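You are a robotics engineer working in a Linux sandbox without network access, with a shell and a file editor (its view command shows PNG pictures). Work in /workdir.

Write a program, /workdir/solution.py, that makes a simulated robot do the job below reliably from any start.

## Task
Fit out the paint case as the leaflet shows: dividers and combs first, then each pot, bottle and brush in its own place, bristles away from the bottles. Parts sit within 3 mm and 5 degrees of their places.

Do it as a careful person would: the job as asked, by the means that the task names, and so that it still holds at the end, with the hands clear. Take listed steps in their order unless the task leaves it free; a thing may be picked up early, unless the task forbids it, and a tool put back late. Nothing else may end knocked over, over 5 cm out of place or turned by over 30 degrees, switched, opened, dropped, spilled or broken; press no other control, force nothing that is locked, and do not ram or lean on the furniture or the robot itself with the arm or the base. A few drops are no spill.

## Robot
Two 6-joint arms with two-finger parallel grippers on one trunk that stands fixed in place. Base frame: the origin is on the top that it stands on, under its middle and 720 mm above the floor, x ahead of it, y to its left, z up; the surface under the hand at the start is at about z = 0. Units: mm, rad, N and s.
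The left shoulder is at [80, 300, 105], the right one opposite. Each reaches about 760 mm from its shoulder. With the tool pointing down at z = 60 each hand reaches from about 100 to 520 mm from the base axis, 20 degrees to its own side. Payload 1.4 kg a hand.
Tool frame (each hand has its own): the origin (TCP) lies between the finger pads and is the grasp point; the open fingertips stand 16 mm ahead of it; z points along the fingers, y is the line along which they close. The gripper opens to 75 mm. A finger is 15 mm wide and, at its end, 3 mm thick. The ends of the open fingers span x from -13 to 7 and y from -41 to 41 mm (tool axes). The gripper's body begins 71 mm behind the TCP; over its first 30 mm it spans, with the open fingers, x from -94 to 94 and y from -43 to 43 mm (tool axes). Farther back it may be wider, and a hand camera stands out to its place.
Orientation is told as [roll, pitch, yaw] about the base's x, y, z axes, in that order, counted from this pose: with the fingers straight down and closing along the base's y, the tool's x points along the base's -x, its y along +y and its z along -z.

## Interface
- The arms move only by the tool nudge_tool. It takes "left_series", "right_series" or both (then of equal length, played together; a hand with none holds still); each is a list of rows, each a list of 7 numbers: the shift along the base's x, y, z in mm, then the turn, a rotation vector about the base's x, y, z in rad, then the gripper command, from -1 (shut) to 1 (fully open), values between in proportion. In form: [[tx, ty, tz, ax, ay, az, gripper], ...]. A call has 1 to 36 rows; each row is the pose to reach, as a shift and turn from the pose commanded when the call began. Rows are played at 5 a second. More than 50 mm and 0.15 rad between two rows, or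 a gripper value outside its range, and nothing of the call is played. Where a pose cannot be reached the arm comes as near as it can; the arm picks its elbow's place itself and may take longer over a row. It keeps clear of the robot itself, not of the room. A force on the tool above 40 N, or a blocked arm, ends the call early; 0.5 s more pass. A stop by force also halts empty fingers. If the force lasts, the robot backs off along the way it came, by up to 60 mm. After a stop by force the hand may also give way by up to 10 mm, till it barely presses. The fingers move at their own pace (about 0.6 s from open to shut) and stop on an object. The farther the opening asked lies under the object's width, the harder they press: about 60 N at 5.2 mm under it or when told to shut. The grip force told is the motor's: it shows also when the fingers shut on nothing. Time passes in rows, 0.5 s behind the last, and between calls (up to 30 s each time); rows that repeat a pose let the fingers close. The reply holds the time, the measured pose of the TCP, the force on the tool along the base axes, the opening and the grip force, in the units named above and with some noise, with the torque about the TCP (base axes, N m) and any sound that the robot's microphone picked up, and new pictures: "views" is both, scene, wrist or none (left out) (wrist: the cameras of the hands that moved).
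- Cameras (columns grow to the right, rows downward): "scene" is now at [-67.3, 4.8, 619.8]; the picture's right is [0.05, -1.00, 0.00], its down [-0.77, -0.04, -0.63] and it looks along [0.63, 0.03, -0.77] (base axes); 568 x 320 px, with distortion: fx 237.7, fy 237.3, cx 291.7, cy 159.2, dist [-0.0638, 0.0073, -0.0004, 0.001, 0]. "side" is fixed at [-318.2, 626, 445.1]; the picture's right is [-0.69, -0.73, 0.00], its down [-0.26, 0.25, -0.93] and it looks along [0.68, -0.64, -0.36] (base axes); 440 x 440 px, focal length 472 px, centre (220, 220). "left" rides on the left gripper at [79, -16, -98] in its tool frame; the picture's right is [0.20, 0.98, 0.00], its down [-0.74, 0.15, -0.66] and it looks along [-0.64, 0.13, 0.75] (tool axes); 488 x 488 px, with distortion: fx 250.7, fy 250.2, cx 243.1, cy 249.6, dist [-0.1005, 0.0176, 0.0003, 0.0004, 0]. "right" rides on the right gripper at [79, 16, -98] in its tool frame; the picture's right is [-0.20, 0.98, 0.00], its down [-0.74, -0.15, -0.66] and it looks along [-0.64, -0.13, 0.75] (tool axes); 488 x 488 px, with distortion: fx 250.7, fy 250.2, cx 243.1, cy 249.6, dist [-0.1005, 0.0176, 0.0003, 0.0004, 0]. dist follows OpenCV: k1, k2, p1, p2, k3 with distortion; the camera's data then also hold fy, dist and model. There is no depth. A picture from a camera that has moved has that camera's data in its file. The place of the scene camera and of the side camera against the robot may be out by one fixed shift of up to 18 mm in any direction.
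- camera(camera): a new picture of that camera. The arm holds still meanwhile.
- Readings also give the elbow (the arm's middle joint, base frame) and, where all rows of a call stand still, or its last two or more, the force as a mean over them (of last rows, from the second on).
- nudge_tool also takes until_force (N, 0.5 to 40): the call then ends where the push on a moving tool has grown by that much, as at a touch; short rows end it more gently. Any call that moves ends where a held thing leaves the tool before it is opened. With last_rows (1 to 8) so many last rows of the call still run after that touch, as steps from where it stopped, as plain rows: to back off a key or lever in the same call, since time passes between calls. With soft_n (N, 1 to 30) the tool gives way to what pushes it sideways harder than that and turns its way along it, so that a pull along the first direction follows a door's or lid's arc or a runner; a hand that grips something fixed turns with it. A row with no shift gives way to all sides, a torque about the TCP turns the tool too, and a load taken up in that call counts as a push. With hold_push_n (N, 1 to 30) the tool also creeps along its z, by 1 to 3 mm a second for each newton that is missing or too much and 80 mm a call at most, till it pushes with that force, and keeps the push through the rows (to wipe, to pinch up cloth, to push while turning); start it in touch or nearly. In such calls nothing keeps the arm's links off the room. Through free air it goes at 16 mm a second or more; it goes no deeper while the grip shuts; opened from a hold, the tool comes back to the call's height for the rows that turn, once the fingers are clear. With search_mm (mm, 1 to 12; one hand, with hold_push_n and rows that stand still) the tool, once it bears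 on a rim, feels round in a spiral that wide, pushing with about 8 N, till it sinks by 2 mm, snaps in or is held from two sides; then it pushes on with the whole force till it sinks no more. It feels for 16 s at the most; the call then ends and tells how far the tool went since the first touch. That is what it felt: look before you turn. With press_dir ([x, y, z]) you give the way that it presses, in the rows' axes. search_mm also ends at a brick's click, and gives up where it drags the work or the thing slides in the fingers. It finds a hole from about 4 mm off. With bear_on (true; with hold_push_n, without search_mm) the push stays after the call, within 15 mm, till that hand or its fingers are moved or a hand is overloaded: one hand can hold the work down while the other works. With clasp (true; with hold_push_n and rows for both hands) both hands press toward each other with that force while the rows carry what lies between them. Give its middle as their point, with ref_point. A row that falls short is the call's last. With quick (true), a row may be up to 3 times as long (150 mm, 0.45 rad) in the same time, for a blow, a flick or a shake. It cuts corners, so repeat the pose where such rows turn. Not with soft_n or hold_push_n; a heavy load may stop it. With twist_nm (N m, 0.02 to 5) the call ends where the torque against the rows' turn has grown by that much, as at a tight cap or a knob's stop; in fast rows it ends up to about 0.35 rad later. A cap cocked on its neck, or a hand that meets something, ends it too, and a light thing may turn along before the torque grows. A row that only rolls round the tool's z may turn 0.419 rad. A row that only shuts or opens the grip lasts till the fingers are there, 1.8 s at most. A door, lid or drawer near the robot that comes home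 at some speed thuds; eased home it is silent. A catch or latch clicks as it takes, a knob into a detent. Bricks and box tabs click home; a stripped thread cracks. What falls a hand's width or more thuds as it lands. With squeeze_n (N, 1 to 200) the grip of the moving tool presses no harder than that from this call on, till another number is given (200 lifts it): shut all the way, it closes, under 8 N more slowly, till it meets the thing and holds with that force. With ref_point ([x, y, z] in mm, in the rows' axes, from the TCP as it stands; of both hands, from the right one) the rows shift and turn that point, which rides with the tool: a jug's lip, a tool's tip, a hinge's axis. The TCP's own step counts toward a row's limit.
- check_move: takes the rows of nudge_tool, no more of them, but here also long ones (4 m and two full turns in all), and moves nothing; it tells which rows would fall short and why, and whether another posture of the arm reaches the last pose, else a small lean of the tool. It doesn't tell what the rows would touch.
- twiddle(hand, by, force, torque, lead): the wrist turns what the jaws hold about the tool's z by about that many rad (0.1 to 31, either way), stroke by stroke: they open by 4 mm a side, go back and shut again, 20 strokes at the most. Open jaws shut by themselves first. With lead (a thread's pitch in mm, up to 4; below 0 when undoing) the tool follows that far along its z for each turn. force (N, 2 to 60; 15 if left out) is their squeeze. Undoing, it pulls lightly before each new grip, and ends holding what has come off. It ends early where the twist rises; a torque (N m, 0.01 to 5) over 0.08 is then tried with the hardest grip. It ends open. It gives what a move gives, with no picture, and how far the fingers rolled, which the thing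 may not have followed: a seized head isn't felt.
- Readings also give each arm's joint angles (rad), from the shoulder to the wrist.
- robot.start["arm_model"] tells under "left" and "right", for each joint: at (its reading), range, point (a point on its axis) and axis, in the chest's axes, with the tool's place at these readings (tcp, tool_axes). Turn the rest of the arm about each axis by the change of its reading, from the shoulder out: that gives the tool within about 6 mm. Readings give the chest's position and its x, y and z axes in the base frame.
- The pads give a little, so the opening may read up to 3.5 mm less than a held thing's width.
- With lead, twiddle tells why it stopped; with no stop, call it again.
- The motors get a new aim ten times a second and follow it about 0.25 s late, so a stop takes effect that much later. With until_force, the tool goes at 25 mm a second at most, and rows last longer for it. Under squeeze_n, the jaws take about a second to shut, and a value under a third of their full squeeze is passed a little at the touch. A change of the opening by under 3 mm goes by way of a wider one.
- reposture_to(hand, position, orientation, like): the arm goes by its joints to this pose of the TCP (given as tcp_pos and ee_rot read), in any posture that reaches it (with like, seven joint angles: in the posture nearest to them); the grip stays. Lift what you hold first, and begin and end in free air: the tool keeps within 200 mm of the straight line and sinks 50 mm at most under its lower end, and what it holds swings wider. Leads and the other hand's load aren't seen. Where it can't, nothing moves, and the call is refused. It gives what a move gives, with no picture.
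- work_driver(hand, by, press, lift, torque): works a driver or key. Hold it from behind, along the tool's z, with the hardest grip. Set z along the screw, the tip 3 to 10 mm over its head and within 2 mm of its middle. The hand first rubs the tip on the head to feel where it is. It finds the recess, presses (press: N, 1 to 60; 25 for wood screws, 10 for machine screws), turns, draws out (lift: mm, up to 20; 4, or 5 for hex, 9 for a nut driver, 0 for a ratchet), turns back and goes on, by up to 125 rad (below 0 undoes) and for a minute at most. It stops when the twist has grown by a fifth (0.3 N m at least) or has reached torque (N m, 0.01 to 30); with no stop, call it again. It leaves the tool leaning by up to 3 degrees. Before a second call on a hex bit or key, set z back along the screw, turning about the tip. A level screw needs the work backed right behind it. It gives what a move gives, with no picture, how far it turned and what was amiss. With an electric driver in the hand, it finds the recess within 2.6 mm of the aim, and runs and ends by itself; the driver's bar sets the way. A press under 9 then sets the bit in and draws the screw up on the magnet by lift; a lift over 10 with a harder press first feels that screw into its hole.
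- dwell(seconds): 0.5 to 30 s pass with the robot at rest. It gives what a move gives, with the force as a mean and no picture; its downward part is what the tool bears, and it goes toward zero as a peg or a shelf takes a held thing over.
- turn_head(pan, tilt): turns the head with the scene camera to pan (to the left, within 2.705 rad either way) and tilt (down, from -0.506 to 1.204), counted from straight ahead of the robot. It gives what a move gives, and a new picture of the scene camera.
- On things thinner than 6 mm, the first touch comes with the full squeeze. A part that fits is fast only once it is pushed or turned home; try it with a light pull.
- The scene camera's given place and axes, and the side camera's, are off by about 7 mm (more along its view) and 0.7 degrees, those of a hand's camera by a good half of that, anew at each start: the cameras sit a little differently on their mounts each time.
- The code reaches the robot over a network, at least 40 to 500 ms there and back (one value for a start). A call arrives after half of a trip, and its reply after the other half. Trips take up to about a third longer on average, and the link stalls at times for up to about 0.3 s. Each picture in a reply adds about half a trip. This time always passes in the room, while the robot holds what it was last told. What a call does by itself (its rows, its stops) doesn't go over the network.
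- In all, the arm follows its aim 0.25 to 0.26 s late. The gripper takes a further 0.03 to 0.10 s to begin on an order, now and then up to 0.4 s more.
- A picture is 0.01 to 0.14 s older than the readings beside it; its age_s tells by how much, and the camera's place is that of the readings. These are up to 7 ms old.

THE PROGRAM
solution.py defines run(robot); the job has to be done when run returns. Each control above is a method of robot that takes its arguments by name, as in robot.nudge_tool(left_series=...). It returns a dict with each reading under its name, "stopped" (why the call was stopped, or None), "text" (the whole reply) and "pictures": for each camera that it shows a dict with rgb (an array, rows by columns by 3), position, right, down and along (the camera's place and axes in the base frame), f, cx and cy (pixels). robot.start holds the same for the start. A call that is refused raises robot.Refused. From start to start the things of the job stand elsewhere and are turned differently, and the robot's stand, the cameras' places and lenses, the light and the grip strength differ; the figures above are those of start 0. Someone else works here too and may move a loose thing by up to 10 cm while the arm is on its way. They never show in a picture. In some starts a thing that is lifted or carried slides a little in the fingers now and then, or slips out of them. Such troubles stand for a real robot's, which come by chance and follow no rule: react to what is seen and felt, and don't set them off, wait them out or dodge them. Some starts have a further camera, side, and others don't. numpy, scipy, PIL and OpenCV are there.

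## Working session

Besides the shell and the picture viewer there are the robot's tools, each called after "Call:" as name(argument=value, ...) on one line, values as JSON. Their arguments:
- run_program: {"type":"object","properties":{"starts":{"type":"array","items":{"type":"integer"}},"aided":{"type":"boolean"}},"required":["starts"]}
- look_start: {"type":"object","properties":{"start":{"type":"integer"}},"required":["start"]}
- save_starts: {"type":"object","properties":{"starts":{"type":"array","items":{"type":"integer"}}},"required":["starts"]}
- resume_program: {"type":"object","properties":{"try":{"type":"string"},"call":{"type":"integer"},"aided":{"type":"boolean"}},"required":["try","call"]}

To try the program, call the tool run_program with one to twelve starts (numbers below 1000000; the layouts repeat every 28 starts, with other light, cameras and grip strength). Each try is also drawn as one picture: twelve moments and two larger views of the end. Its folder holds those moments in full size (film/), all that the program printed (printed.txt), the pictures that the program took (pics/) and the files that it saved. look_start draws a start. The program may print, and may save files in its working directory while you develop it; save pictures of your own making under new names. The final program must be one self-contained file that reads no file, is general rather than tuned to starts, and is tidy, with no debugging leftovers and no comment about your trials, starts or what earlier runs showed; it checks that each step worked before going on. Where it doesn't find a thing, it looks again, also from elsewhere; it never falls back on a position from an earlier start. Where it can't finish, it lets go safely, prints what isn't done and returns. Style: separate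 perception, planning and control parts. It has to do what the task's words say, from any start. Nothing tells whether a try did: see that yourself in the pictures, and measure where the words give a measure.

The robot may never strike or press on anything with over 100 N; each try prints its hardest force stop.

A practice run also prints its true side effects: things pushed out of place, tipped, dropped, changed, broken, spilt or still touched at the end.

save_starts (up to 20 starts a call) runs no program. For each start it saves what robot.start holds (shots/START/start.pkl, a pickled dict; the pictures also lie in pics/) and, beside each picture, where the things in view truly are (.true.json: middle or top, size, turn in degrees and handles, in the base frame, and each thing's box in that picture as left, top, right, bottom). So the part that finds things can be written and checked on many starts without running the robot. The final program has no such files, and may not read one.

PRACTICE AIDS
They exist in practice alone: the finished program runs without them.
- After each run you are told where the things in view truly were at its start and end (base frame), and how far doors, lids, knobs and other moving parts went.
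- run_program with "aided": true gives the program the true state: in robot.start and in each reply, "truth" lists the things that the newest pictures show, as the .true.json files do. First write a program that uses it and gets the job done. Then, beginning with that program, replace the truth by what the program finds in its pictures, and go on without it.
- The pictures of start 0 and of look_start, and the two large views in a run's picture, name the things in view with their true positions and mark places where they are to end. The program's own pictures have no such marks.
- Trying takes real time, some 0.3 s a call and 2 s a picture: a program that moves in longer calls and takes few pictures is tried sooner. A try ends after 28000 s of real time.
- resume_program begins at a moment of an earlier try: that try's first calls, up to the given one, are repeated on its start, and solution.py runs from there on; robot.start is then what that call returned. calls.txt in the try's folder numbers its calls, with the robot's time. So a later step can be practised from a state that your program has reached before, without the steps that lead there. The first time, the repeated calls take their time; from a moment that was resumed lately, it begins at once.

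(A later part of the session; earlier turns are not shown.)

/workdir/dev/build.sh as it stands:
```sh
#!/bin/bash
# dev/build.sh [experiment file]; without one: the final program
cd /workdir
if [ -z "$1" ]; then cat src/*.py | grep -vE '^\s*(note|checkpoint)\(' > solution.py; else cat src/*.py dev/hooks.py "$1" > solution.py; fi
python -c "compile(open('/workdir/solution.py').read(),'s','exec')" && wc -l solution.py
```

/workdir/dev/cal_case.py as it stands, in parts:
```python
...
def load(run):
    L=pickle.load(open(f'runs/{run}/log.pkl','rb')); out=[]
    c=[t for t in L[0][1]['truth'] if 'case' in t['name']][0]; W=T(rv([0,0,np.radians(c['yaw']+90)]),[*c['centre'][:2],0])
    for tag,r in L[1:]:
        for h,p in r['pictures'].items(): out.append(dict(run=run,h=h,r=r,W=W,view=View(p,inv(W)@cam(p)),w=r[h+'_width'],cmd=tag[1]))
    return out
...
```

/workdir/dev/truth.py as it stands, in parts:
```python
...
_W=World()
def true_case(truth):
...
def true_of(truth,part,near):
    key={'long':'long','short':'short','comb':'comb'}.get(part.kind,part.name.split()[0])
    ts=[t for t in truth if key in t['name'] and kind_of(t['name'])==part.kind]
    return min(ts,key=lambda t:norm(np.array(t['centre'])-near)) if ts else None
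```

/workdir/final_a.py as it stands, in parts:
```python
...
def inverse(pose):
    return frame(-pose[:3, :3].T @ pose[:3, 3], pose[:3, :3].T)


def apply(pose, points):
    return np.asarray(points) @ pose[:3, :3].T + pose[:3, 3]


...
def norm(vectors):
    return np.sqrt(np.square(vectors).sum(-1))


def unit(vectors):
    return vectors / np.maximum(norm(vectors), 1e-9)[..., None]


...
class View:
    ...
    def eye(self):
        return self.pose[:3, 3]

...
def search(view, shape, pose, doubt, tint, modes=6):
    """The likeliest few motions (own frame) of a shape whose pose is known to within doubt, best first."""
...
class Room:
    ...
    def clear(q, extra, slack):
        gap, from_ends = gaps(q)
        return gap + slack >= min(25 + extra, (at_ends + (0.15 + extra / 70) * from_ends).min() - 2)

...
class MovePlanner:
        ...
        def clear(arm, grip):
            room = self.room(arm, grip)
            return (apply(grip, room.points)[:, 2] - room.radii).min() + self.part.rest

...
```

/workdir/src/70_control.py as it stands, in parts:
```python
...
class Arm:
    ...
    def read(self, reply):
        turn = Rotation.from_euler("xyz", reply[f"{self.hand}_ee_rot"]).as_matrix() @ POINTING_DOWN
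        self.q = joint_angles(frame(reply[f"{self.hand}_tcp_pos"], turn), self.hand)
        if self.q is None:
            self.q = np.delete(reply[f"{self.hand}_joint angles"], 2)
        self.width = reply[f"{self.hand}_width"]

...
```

View /workdir/v/a.png

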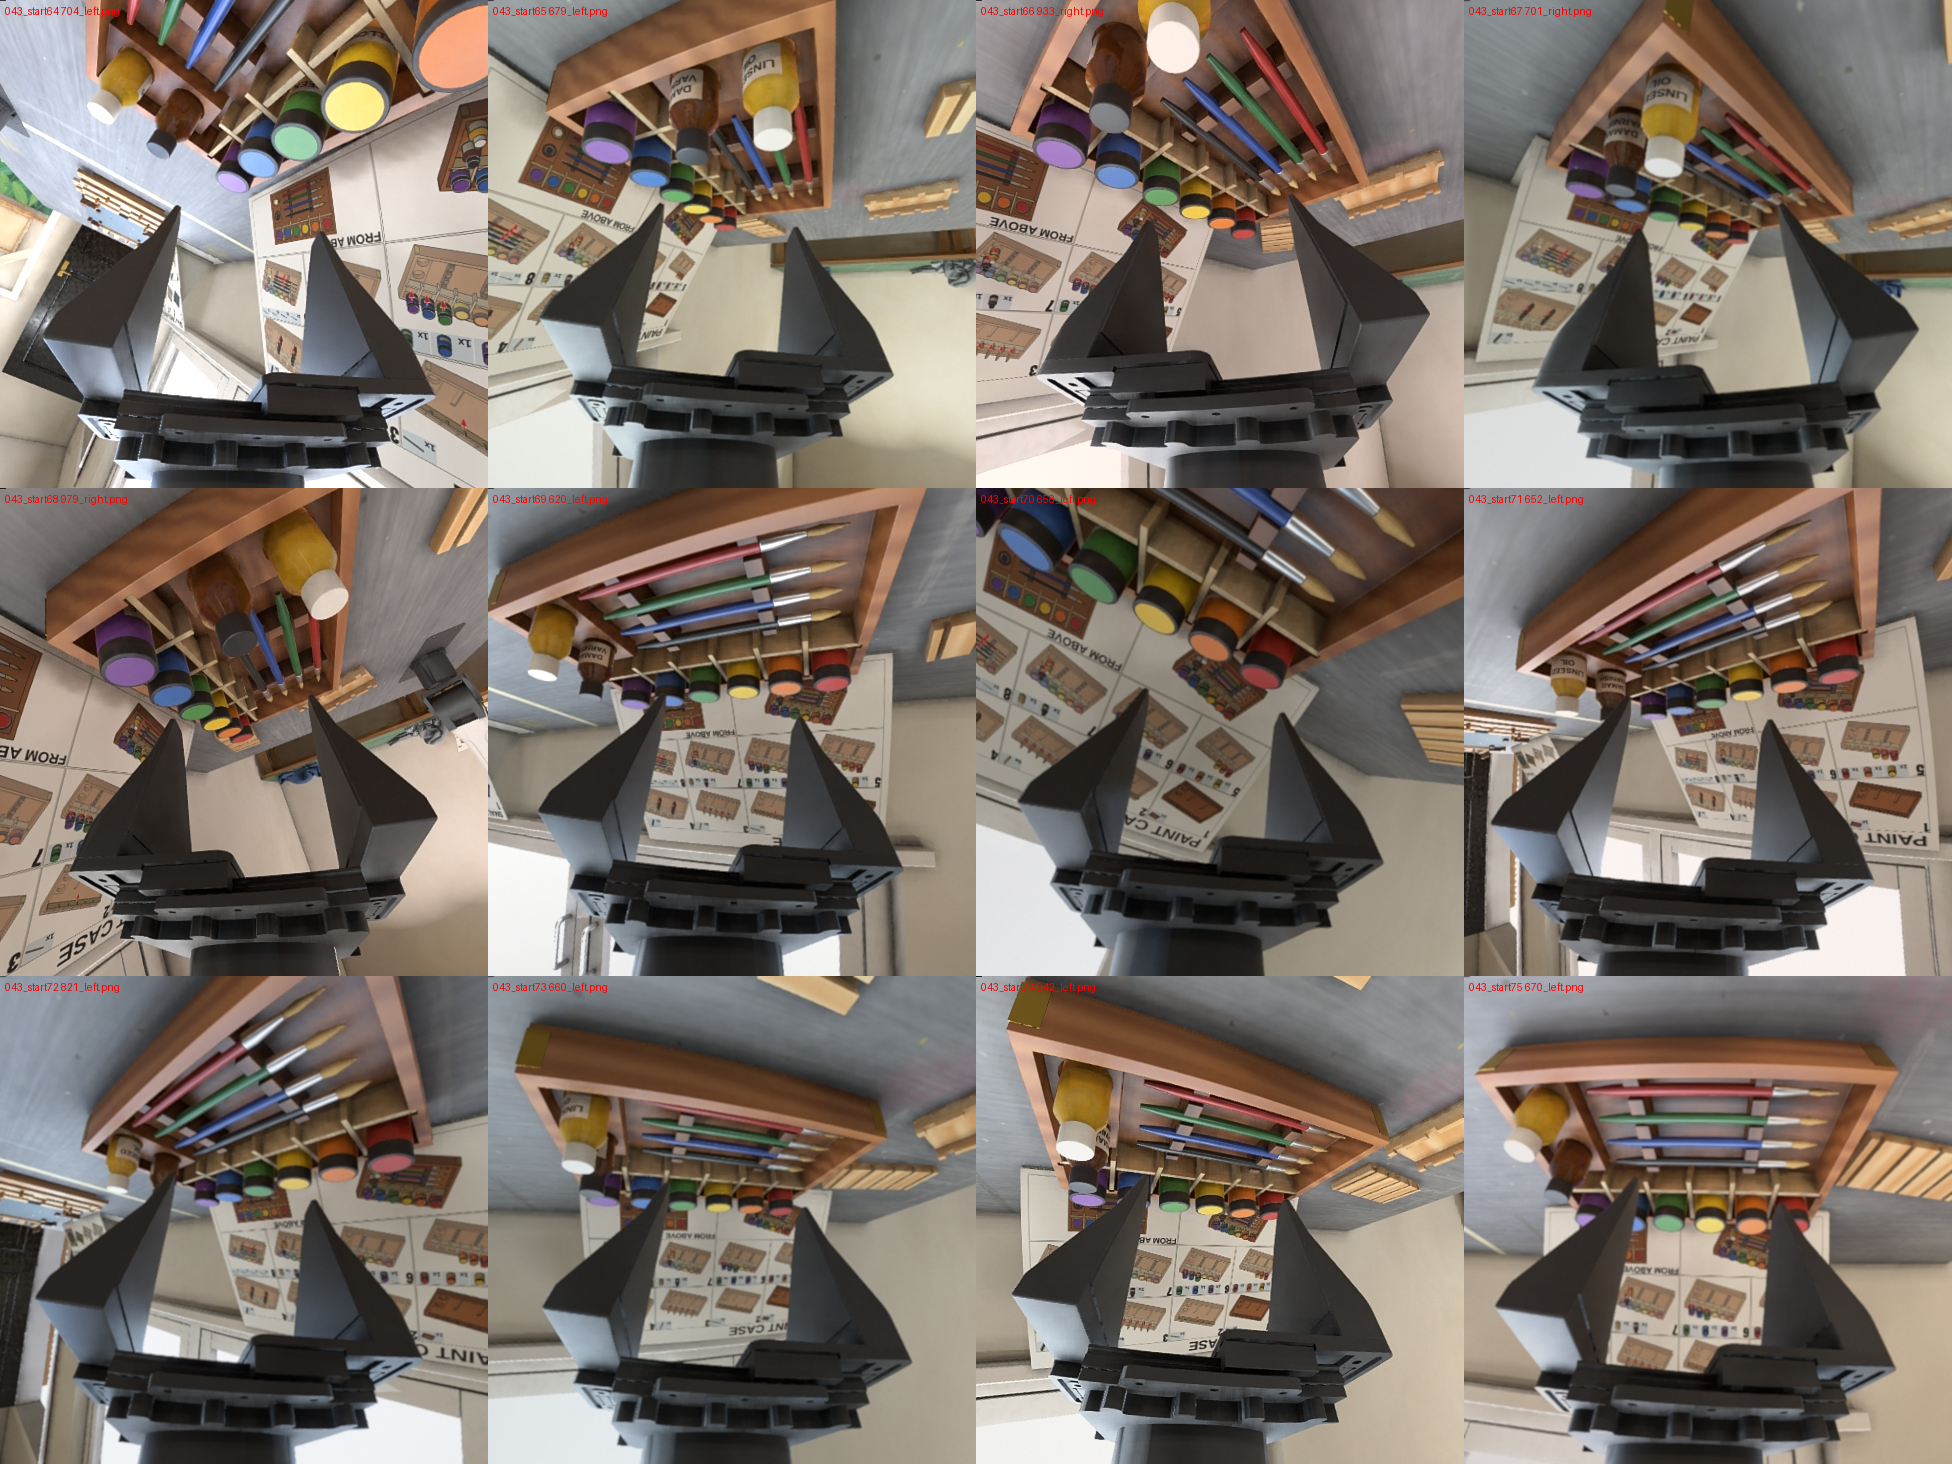

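View /workdir/runs/043_start70/film.png

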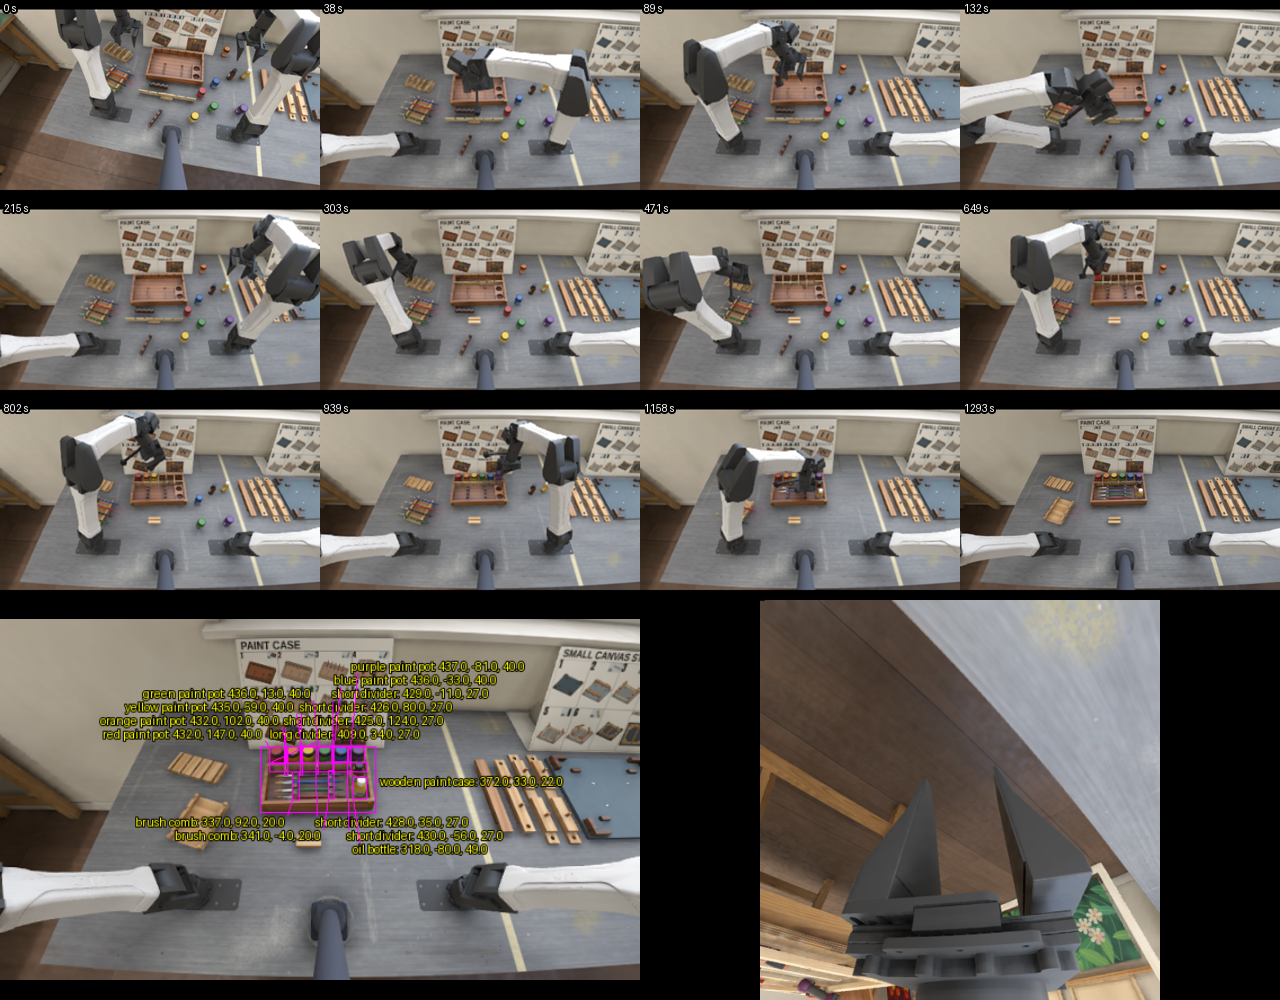

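```bash
cd /workdir; cat dev/hooks.py | head -90; cat dev/e2.py; cat dev/bh.py; ls dev; cat NOTES* notes* 2>/dev/null | head -40
```

```text
# ---------------------------------------------------------------- development hooks
import pickle, time, traceback, os
np.set_printoptions(precision=2, suppress=True, linewidth=220)
LOGF = open('log.txt', 'w') if not globals().get('OFFLINE') else None
CALLS = [0]; REPLIES = []; T0 = time.time(); JOB = [None]
DEG = np.array([1, 1, 1, 57.3, 57.3, 57.3])
def note(*a):
    print(CALLS[0], *['%.2f' % x if isinstance(x, float) else x for x in a], file=LOGF, flush=True)
class Spy:
    def __init__(s, robot): s._r = robot; s.start = robot.start; s.Refused = robot.Refused; s._keep('start', {}, robot.start)
    def _keep(s, name, kw, r):
        r = dict(r); r['pictures'] = {k: {a: b for a, b in p.items() if a != 'rgb'} for k, p in r.get('pictures', {}).items()}
        REPLIES.append((CALLS[0], name, kw, r))
    def __getattr__(s, name):
        def call(**kw):
            t = time.time(); r = getattr(s._r, name)(**kw); CALLS[0] += 1; r['wall'] = time.time() - t; s._keep(name, kw, r)
            if r.get('stopped') or 'out of reach' in r['text'] or 'sound' in r['text'].lower(): note('!!', name, r.get('stopped'), [l for l in r['text'].split('\n') if 'reach' in l or 'sound' in l.lower()])
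            return r
        return call
def state_of(job):
    ident = lambda h: None if h is None else getattr(h, 'name', None) or h.hand
    plain = lambda o, skip: {k: v for k, v in vars(o).items() if k not in skip}
    return dict(call=CALLS[0], area=job.world.area, nextdoor=[P for _, P in job.world.bounds[2:]], things={t.name: (ident(t.holder), plain(t, ('holder', 'origin', 'shape', 'symmetries', 'bulk', 'places', 'grips', 'mouth', 'width', 'kind', 'round', 'rest', 'turns', 'opening', 'gap', 'flat', 'attitudes'))) for t in job.world.things},
                arms={a.hand: (plain(a, ('robot', 'other', 'calibration', 'picture')), dict(vars(a.calibration))) for a in job.arms})
def checkpoint(tag=''):
    pickle.dump(state_of(JOB[0]), open('state_%d.pkl' % CALLS[0], 'wb')); note('checkpoint', tag, 'wall %.0f' % (time.time() - T0))
    if tag.startswith('done') or tag == 'prepared': dump()
def restore(job, st):
    if isinstance(st, str): st = pickle.load(open(st, 'rb'))
    by = {t.name: t for t in job.world.things} | {a.hand: a for a in job.arms}
    for n, (h, v) in st['things'].items():
        if n in by: vars(by[n]).update(v); by[n].holder = by.get(h)
    for h, (v, c) in st['arms'].items(): vars(by[h]).update(v); vars(by[h].calibration).update(c)
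    for p in job.world.parts:
        if p.place is None: p.place = p.places[0]
    CALLS[0] = st['call']
    job.world.area = st.get('area', AREA); job.world.bounds = job.world.bounds[:2] + [(NEXT_DOOR, P) for P in st.get('nextdoor', ())]
    for p in job.world.parts:
        if p.holder in job.arms: p.origin = None, SAME
LOOKS = []
_look = Arm.look
def look(self, *a, **k):
    v = _look(self, *a, **k); LOOKS.append(pickle.loads(pickle.dumps((CALLS[0], self.hand, state_of(JOB[0]))))); return v
Arm.look = look
FITS = []
_locate = locate
def locate(view, shape, pose, doubt, tint=1.0):
    t = time.process_time(); s = _locate(view, shape, pose, doubt, tint)
    if view.size[0] == view.size[1]:
        names = [t.name for t in JOB[0].world.things if t.shape is (shape.members[0][0] if isinstance(shape, Group) else shape)]
        note('  locate', names[:1], 'none' if s.pose is None else 'e%.2f c%.2f s%.2f sh%.2f' % (s.edges, s.colour, s.score, s.shown),
             '' if s.pose is None else difference(np.eye(4), inverse(pose) @ s.pose) * DEG, '%.1fs' % (time.process_time() - t))
    if s.pose is not None: FITS.append((CALLS[0], s.score, view.project(apply(s.pose, visible_edges(view, shape, s.pose)[0])).astype(np.float32)))
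    return s
def dump():
    pickle.dump(dict(replies=REPLIES, looks=LOOKS, fits=FITS), open('log.pkl', 'wb'))
def begin(robot, state=None):
    job = JOB[0] = Job(Spy(robot))
    if state:
        restore(job, '/workdir/runs/' + state)
        reply = job.robot.dwell(seconds=0.5)
        for a in job.arms:
            q = a.q; a.read(reply)
            if np.abs(q - a.q).max() > 0.01: note('resync', a.hand, q - a.q); a.aim = a.aim + a.q - q
    return job
def run(robot):
    job = begin(robot)
    try:
        job.persist(job.prepare); checkpoint('prepared')
        job.work()
    except Exception: traceback.print_exc()
    dump()
    job.finish()
    dump(); print('calls', CALLS[0], 'wall %.0f' % (time.time() - T0))
import sys,glob,re,numpy as np
np.set_printoptions(precision=1,suppress=True,linewidth=200)
rows=[]
for d in sorted(glob.glob('/workdir/runs/'+sys.argv[1]+'_*')):
    home=None
    for l in open(d+'/log.txt'):
        m=re.match(r'\d+ plan .* (left|right) (\S+)',l)
        if m: hand=m[1]; cost=float(m[2])
        m=re.match(r'(\d+) +step \d \[(.*?)\]',l)
        if m: sc=int(m[1]); step=np.array(m[2].split(),float)
        m=re.match(r'(\d+) +home \S+ \[(.*)\]',l)
        if m: home=np.array(m[2].split(),float); n=int(m[1])-sc
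        m=re.match(r'(\d+) inspected (\w+ '+sys.argv[2]+r') \[(.*)\]',l)
        if m and home is not None:
            e=np.array(m[3].split(),float); rows.append([int(d[-2:]),hand=='left',cost,n,step[2],*home[:3],*e[:2]]); home=None
a=np.array(rows)
print('start left cost shakes stepz home xyz, measured xy')
if len(sys.argv)>3: print(a[np.argsort(a[:,7])])
for lo,hi in ((-9,1.5),(1.5,2.3),(2.3,3),(3,9)):
    b=a[(a[:,7]>=lo)&(a[:,7]<hi)]
    if len(b): print(lo,hi,len(b),'shakes %.1f'%b[:,3].mean(),'rms home y %.2f'%np.sqrt((b[:,6]**2).mean()),'diff y mean %.2f sd %.2f'%((b[:,9]-b[:,6]).mean(),(b[:,9]-b[:,6]).std()),'rms meas',np.sqrt((b[:,8:]**2).mean(0)))
armobs.pkl
ba_case.py
ba_parts.py
bh.py
body.pkl
body1.py
body2.py
body3.py
body4.py
body5.py
brushfit.py
brushviews.py
build.sh
cal_arm.py
cal_arm2.py
cal_case.py
cal_finger.py
cal_finger2.py
checks.pkl
decomp.py
drops.py
e1.py
e10.py
e2.py
e3.py
e4.py
e5.py
e6.py
e7.py
e8.py
e9.py
ed.py
ends.py
ends43.txt
evalin.py
events.py
exp_base.py
exp_dither.py
fallen.py
finger.pkl
finger2.pkl
ghost.py
harness.py
heldroute.py
hooks.py
inhand.py
kin.py
last.py
leaf.npy
leaf.py
lib.py
lodged.py
lodged2.py
loose.py
map.py
mkstate.py
mont.py
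multi.py
off.py
ov.py
passing.py
placed.py
plans.py
poses0.pkl
poses1.pkl
potfit.py
probe.pkl
right.py
seg.sh
show.py
sight.pkl
slide.py
slide2.py
slide3.py
slide4.py
slide5.py
stat.py
stiff.py
sub.py
t.py
t2.py
t3.py
t4.py
t5.py
t6.py
t7.py
t8.py
tr.py
track.py
truth.py
unused.py
vis.py
way.py
zoom.py
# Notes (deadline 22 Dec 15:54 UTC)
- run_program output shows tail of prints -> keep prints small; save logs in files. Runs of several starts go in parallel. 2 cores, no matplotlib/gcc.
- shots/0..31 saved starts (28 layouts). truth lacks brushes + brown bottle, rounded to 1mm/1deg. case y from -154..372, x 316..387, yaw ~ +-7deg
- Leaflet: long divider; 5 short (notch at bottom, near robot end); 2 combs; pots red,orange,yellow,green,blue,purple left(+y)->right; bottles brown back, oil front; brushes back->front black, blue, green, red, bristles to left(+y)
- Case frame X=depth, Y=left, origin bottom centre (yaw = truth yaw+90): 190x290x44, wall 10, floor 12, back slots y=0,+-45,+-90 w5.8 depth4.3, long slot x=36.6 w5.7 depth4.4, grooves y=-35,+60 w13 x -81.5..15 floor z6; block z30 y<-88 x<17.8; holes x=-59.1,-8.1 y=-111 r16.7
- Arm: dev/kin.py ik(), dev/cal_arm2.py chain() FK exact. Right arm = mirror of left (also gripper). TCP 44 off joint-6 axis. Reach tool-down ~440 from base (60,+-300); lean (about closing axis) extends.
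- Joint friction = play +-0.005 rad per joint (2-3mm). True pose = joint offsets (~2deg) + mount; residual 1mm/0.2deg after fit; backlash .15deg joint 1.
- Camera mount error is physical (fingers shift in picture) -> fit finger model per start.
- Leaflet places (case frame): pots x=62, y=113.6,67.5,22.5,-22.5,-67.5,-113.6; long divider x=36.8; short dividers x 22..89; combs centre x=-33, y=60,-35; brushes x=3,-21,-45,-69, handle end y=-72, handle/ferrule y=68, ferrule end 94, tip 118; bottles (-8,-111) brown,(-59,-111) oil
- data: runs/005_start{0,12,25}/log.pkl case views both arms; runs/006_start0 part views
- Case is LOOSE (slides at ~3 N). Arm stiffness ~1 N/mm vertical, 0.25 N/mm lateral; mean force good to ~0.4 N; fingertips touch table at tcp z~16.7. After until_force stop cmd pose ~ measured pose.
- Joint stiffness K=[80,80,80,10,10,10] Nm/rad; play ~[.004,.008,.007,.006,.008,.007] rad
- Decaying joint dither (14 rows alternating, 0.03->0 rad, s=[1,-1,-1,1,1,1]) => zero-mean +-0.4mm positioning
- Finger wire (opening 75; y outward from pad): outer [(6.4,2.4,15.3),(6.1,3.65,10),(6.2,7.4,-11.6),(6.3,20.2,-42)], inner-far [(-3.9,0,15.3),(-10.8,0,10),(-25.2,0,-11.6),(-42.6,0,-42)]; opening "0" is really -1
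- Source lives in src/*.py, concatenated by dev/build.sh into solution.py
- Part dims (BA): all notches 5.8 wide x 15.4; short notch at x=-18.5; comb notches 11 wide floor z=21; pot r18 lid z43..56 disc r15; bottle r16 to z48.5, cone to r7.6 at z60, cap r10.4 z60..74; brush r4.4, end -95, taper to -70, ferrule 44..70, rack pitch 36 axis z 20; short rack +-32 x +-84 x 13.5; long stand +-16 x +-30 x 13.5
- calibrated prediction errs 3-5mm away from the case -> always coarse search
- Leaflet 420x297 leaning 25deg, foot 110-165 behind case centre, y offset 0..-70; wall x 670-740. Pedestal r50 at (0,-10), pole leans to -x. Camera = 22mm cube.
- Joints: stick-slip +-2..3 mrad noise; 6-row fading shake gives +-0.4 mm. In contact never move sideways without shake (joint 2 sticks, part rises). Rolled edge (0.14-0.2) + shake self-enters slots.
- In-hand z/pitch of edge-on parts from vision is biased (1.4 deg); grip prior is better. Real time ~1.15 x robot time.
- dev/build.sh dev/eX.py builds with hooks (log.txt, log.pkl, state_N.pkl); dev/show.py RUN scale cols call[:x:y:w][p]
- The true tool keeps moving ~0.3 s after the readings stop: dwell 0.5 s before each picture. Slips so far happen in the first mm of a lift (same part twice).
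```

```bash
cd /workdir; cat dev/placed.py dev/truth.py dev/potfit.py | head -90; ls runs | sed 's/_.*//' | uniq -c | tail -14 | tr '\n' ' '; grep -c "inspected .* pot" runs/03[0-9]*/log.txt | grep -v ':0' | wc -l; cat runs/043_start70/pics/*_left.json | head -c 600; df -h . | tail -1
```

```text
exec(open('dev/off.py').read()); exec(open('dev/truth.py').read())
import re
E=collections.defaultdict(list)
for d in sorted(glob.glob('runs/'+sys.argv[1]+'_*')):
    R=Run(d.split('/')[-1]); by={p.name:p for p in R.job.world.parts}
    for l in open(d+'/log.txt'):
        m=re.match(r'(\d+) inspected (.*) \[(.*)\]',l)
        if m and by[m[2]].kind in('pot','bottle'):
            tr=R.R[int(m[1])]['truth']; C=true_case(tr); p=by[m[2]]; g=apply(p.places[0],p.shape.middle); t=true_of(tr,p,g)
            if t and C is not None:
                e=apply(inverse(C),t['centre'])-g; E[p.name].append(np.r_[e,np.array(m[3].split(),float)[:3]])
for k,a in E.items():
    a=np.array(a); print(k,'true mean',a[:,:3].mean(0),'sd',a[:,:2].std(0),'worst',np.sort(norm(a[:,:2]))[::-1][:3],'insp-true',(a[:,3:]-a[:,:3]).mean(0),(a[:,3:]-a[:,:3]).std(0))
# truth helpers (aided runs)
def kind_of(n): return next((k for k in ('case','long','short','comb','pot','bottle') if k in n),None)
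_W=World()
def true_case(truth):
    "pose of the case, sharpened by the dividers and combs that sit in it"
    c=[t for t in truth if 'case' in t['name']]
    if not c: return None
    c=c[0]; P=planar(*c['centre'][:2],np.radians(c['yaw']+90)); A=[[1,0,0],[0,1,0],[0,0,1/.0175]]; b=[0,0,0]
    for t in truth:
        k=kind_of(t['name'])
        if k in('long','short','comb'):
            p=apply(inverse(P),t['centre']); part=_W.of_kind(k)[0]
            g=min((apply(pl,part.shape.middle) for pl in part.places),key=lambda g:norm(g-p))
            if norm(g-p)<3.5 and abs(g[2]-p[2])<1.2:
                A+=[[.75,0,-.75*g[1]],[0,.75,.75*g[0]]]; b+=list(.75*(p-g)[:2])
    return P@planar(*np.linalg.lstsq(np.array(A,float),np.array(b,float),rcond=None)[0])
def true_of(truth,part,near):
    key={'long':'long','short':'short','comb':'comb'}.get(part.kind,part.name.split()[0])
    ts=[t for t in truth if key in t['name'] and kind_of(t['name'])==part.kind]
    return min(ts,key=lambda t:norm(np.array(t['centre'])-near)) if ts else None
exec(open('dev/harness.py').read())
KIND=sys.argv[1]
def model(v,eye):
    "edge points, directions, class; v = shape parameters"
    P,D,K=[],[],[]; az=np.arctan2(eye[1],eye[0])
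    def ring(r,z,lo,hi,k,n=20):
        a=az+np.linspace(lo,hi,n); o=np.c_[np.cos(a),np.sin(a),0*a]; P.append(r*o+z*Z); D.append(np.cross(Z,o)); K.extend([k]*n)
    def side(r,z0,z1,k,n):
        for s in(-1,1):
            o=circle(1,az+s*np.arccos(r/np.hypot(*eye[:2])))[0]; P.append(r*o+np.linspace(z0,z1,n)[:,None]*Z); D.append(np.tile(Z,(n,1))); K.extend([k]*n)
    if KIND=='pot':
        rb,rl,zl,rt,rd,zd,r0=v
        side(rb,4,40,0,14); side(rl,45,53,1,4); ring(rl,zl,-1.2,1.2,2); ring(rt,55.5,1.9,2*np.pi-1.9,3); ring(rd,zd,0,2*np.pi,4,40); ring(r0,0.5,-1.2,1.2,5)
    else:
        rb,rl,zl,rt,r0=v
        side(rb,4,46,0,16); side(rl,62,72,1,5); ring(rl,zl,-1.2,1.2,2); ring(rt,73.7,1.9,2*np.pi-1.9,3); ring(r0,0.5,-1.2,1.2,5)
    return np.vstack(P),np.vstack(D),np.array(K)
data=[]
def add(job,arm,view,p,true,grp):
    w=job.world; view.blinds=view.blinds[:1]+([(p.shape,p.pose)] if p.holder is arm else [])
    k=fit(view,w.assembly(w.case),w.case.pose,np.array(ROUGHLY),np.zeros(6))
    if k.edges<.75: return
    w.case.put(k.pose); view.blinds=view.blinds[:1]+[(w.assembly(w.case,p),k.pose)]
    pose=frame(apply(k.pose,true),p.pose[:3,:3])@frame(-p.shape.middle); data.append([view,pose,np.zeros(3),grp])
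for tag,R,c,job,arm,view,p,before,true in lineups('024',[KIND]):
    add(job,arm,view,p,true,0)
    c2=min([k for k in R.looks if k>c],default=None)
    if c2:
        job,arm,view=R.at(c2)
        if p.holder is job.world.case:
            tr=R.R[c2]['truth']; C=true_case(tr)
            if C is not None: add(job,arm,view,p,apply(inverse(C),true_of(tr,p,p.pose[:3,3])['centre']),1)
v=np.array([18,18,43,17.5,15,56,17.7] if KIND=='pot' else [16,10.4,60,10.2,15.3],float); n=len(v)
for it,reach in enumerate((4,4,3,3,2,2,2,1.5,1.5)):
    H=np.eye(n)*.1; b=np.zeros(n); keep=[]
    for d in data:
        view,pose,t,grp=d; pose=frame(t)@pose; eye=apply(inverse(pose),view.eye); P,D,K=model(v,eye); W=apply(pose,P); ok=view.sees(W)
        px,nr,_=view.normals(W,D@pose[:3,:3].T); off,st=find_edges(view.tone,px,nr,reach); wt=ok*st/(st+5)/(1+(off/(.5*reach))**2)**2
        Jt=np.stack([((view.project(W+.01*e)-px)*nr).sum(1)/.01 for e in np.eye(3)],1)
        Jv=np.stack([((view.project(apply(pose,model(v+.01*e,eye)[0]))-px)*nr).sum(1)/.01 for e in np.eye(n)],1)
        A=(Jt.T*wt)@Jt+np.eye(3)/.7**2*3; B=(Jt.T*wt)@Jv; g=(Jt.T*wt)@off-t/.7**2*3
        H+=(Jv.T*wt)@Jv-B.T@np.linalg.solve(A,B); b+=(Jv.T*wt)@off-B.T@np.linalg.solve(A,g); keep.append((A,B,g,K,ok,wt,off))
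    dv=np.linalg.solve(H,b); v+=dv
    for d,k in zip(data,keep): d[2]=d[2]+np.linalg.solve(k[0],k[2]-k[1]@dv)
    print(v)
for grp in(0,1):
    e=np.array([rot(-np.arctan2(*(d[1][:3,3]-d[0].eye)[1::-1])*Z)@d[2] for d in data if d[3]==grp]); print(grp,len(e),e.mean(0),e.std(0))
K,ok,wt,off=[np.concatenate([k[i] for k in keep]) for i in(3,4,5,6)]
for k in np.unique(K): m=(K==k)&ok; print(k,m.sum(),'w %.2f'%wt[m].mean(),'rms %.2f'%np.sqrt(np.average(off[m]**2,weights=wt[m])))
      1 030      12 031       1 032       1 033       4 034       1 035       8 036      12 037      12 038       1 039       6 040       6 041       6 042      12 043 41
{"position": [317.9, 280.2, 208.5], "right": [-0.2021, 0.9794, 0.0003], "down": [0.7568, 0.156, 0.6348], "along": [0.6216, 0.1285, -0.7727], "f": 250.7, "cx": 243.1, "cy": 249.6, "fy": 250.2, "dist": [-0.1005, 0.0176, 0.0003, 0.0004, 0], "model": "radial", "age_s": 0.032}{"position": [181.0, 128.2, 172.2], "right": [0.207, 0.9401, -0.2712], "down": [0.2815, 0.2082, 0.9367], "along": [0.937, -0.2701, -0.2215], "f": 250.7, "cx": 243.1, "cy": 249.6, "fy": 250.2, "dist": [-0.1005, 0.0176, 0.0003, 0.0004, 0], "model": "radial", "age_s": 0.037}{"position": [141.9, 2.2, 154.9], "right": [-0.086, 0.99/dev/vda        252G  3.7G   78G   5% /
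```

```bash
cd /workdir; export OMP_NUM_THREADS=1; cat > dev/meas.py <<'E'
exec(open('dev/off.py').read()); exec(open('dev/truth.py').read())
import re
rows=[]
for run in sys.argv[1:]:
  for d in sorted(glob.glob('runs/'+run+'_*')):
    L=pickle.load(open(d+'/log.pkl','rb')); R={c:r for c,n,k,r in L['replies']}; by={p.name:p for p in _W.parts}; k=collections.Counter()
    lines=open(d+'/log.txt').read().split('\n'); per=collections.Counter(l.split()[0] for l in lines if ' measured ' in l)
    for l in lines:
        m=re.match(r'(\d+) +measured (.*) \[(.*)\]',l)
        if ' home ' in l: k.clear(); home=np.array(re.search(r'\[(.*)\]',l)[1].split(),float)
        if m and by[m[2]].kind=='pot' and 'truth' in R[int(m[1])]:
            r=R[int(m[1])]; tr=r['truth']; C=true_case(tr); p=by[m[2]]; g=apply(p.places[0],p.shape.middle); t=true_of(tr,p,g); k[p.name]+=1
            if t and C is not None:
                e=apply(inverse(C),t['centre'])-g; me=np.array(m[3].split(),float); eye=apply(inverse(C),np.array(next(iter(r['pictures'].values()))['position']))-g
                u=unit(eye[:2]); df=me[:2]-e[:2]
                if norm(e)<5: rows.append([2 if per[m[1]]>1 else min(1,k[p.name]-1),*e[:2],*df,df@u,df@(u[1],-u[0]),norm(eye),np.degrees(np.arcsin(eye[2]/norm(eye))),*(e[:2]-home[:2])])
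a=np.array(rows)
for g,n in enumerate(('first','further','review')):
    b=a[a[:,0]==g]
    if len(b): print(n,len(b),'true rms',np.sqrt((b[:,1:3]**2).mean(0)),'err mean',b[:,3:7].mean(0),'sd',b[:,3:7].std(0),'dist/elev',b[:,7:9].mean(0),'pct',np.percentile(norm(b[:,3:5]),(50,90,99)))
b=a[a[:,0]==0]; print('true-home',b[:,9:].mean(0),b[:,9:].std(0))
E
python dev/meas.py 031 034 036; dev/build.sh dev/e2.py
```

```text
first 83 true rms [1.09 1.03] err mean [ 0.2   0.01 -0.19  0.05] sd [0.4  0.38 0.42 0.36] dist/elev [211.57  47.71] pct [0.52 0.84 1.18]
further 60 true rms [1.47 1.36] err mean [ 0.19  0.07 -0.14  0.08] sd [0.38 0.34 0.38 0.36] dist/elev [193.13  45.45] pct [0.48 0.83 0.96]
review 110 true rms [0.93 0.97] err mean [-0.01 -0.06 -0.01 -0.05] sd [0.68 0.5  0.67 0.51] dist/elev [304.36  26.12] pct [0.71 1.26 1.77]
true-home [-0.11  0.42] [0.96 0.95]
2852 solution.py
```

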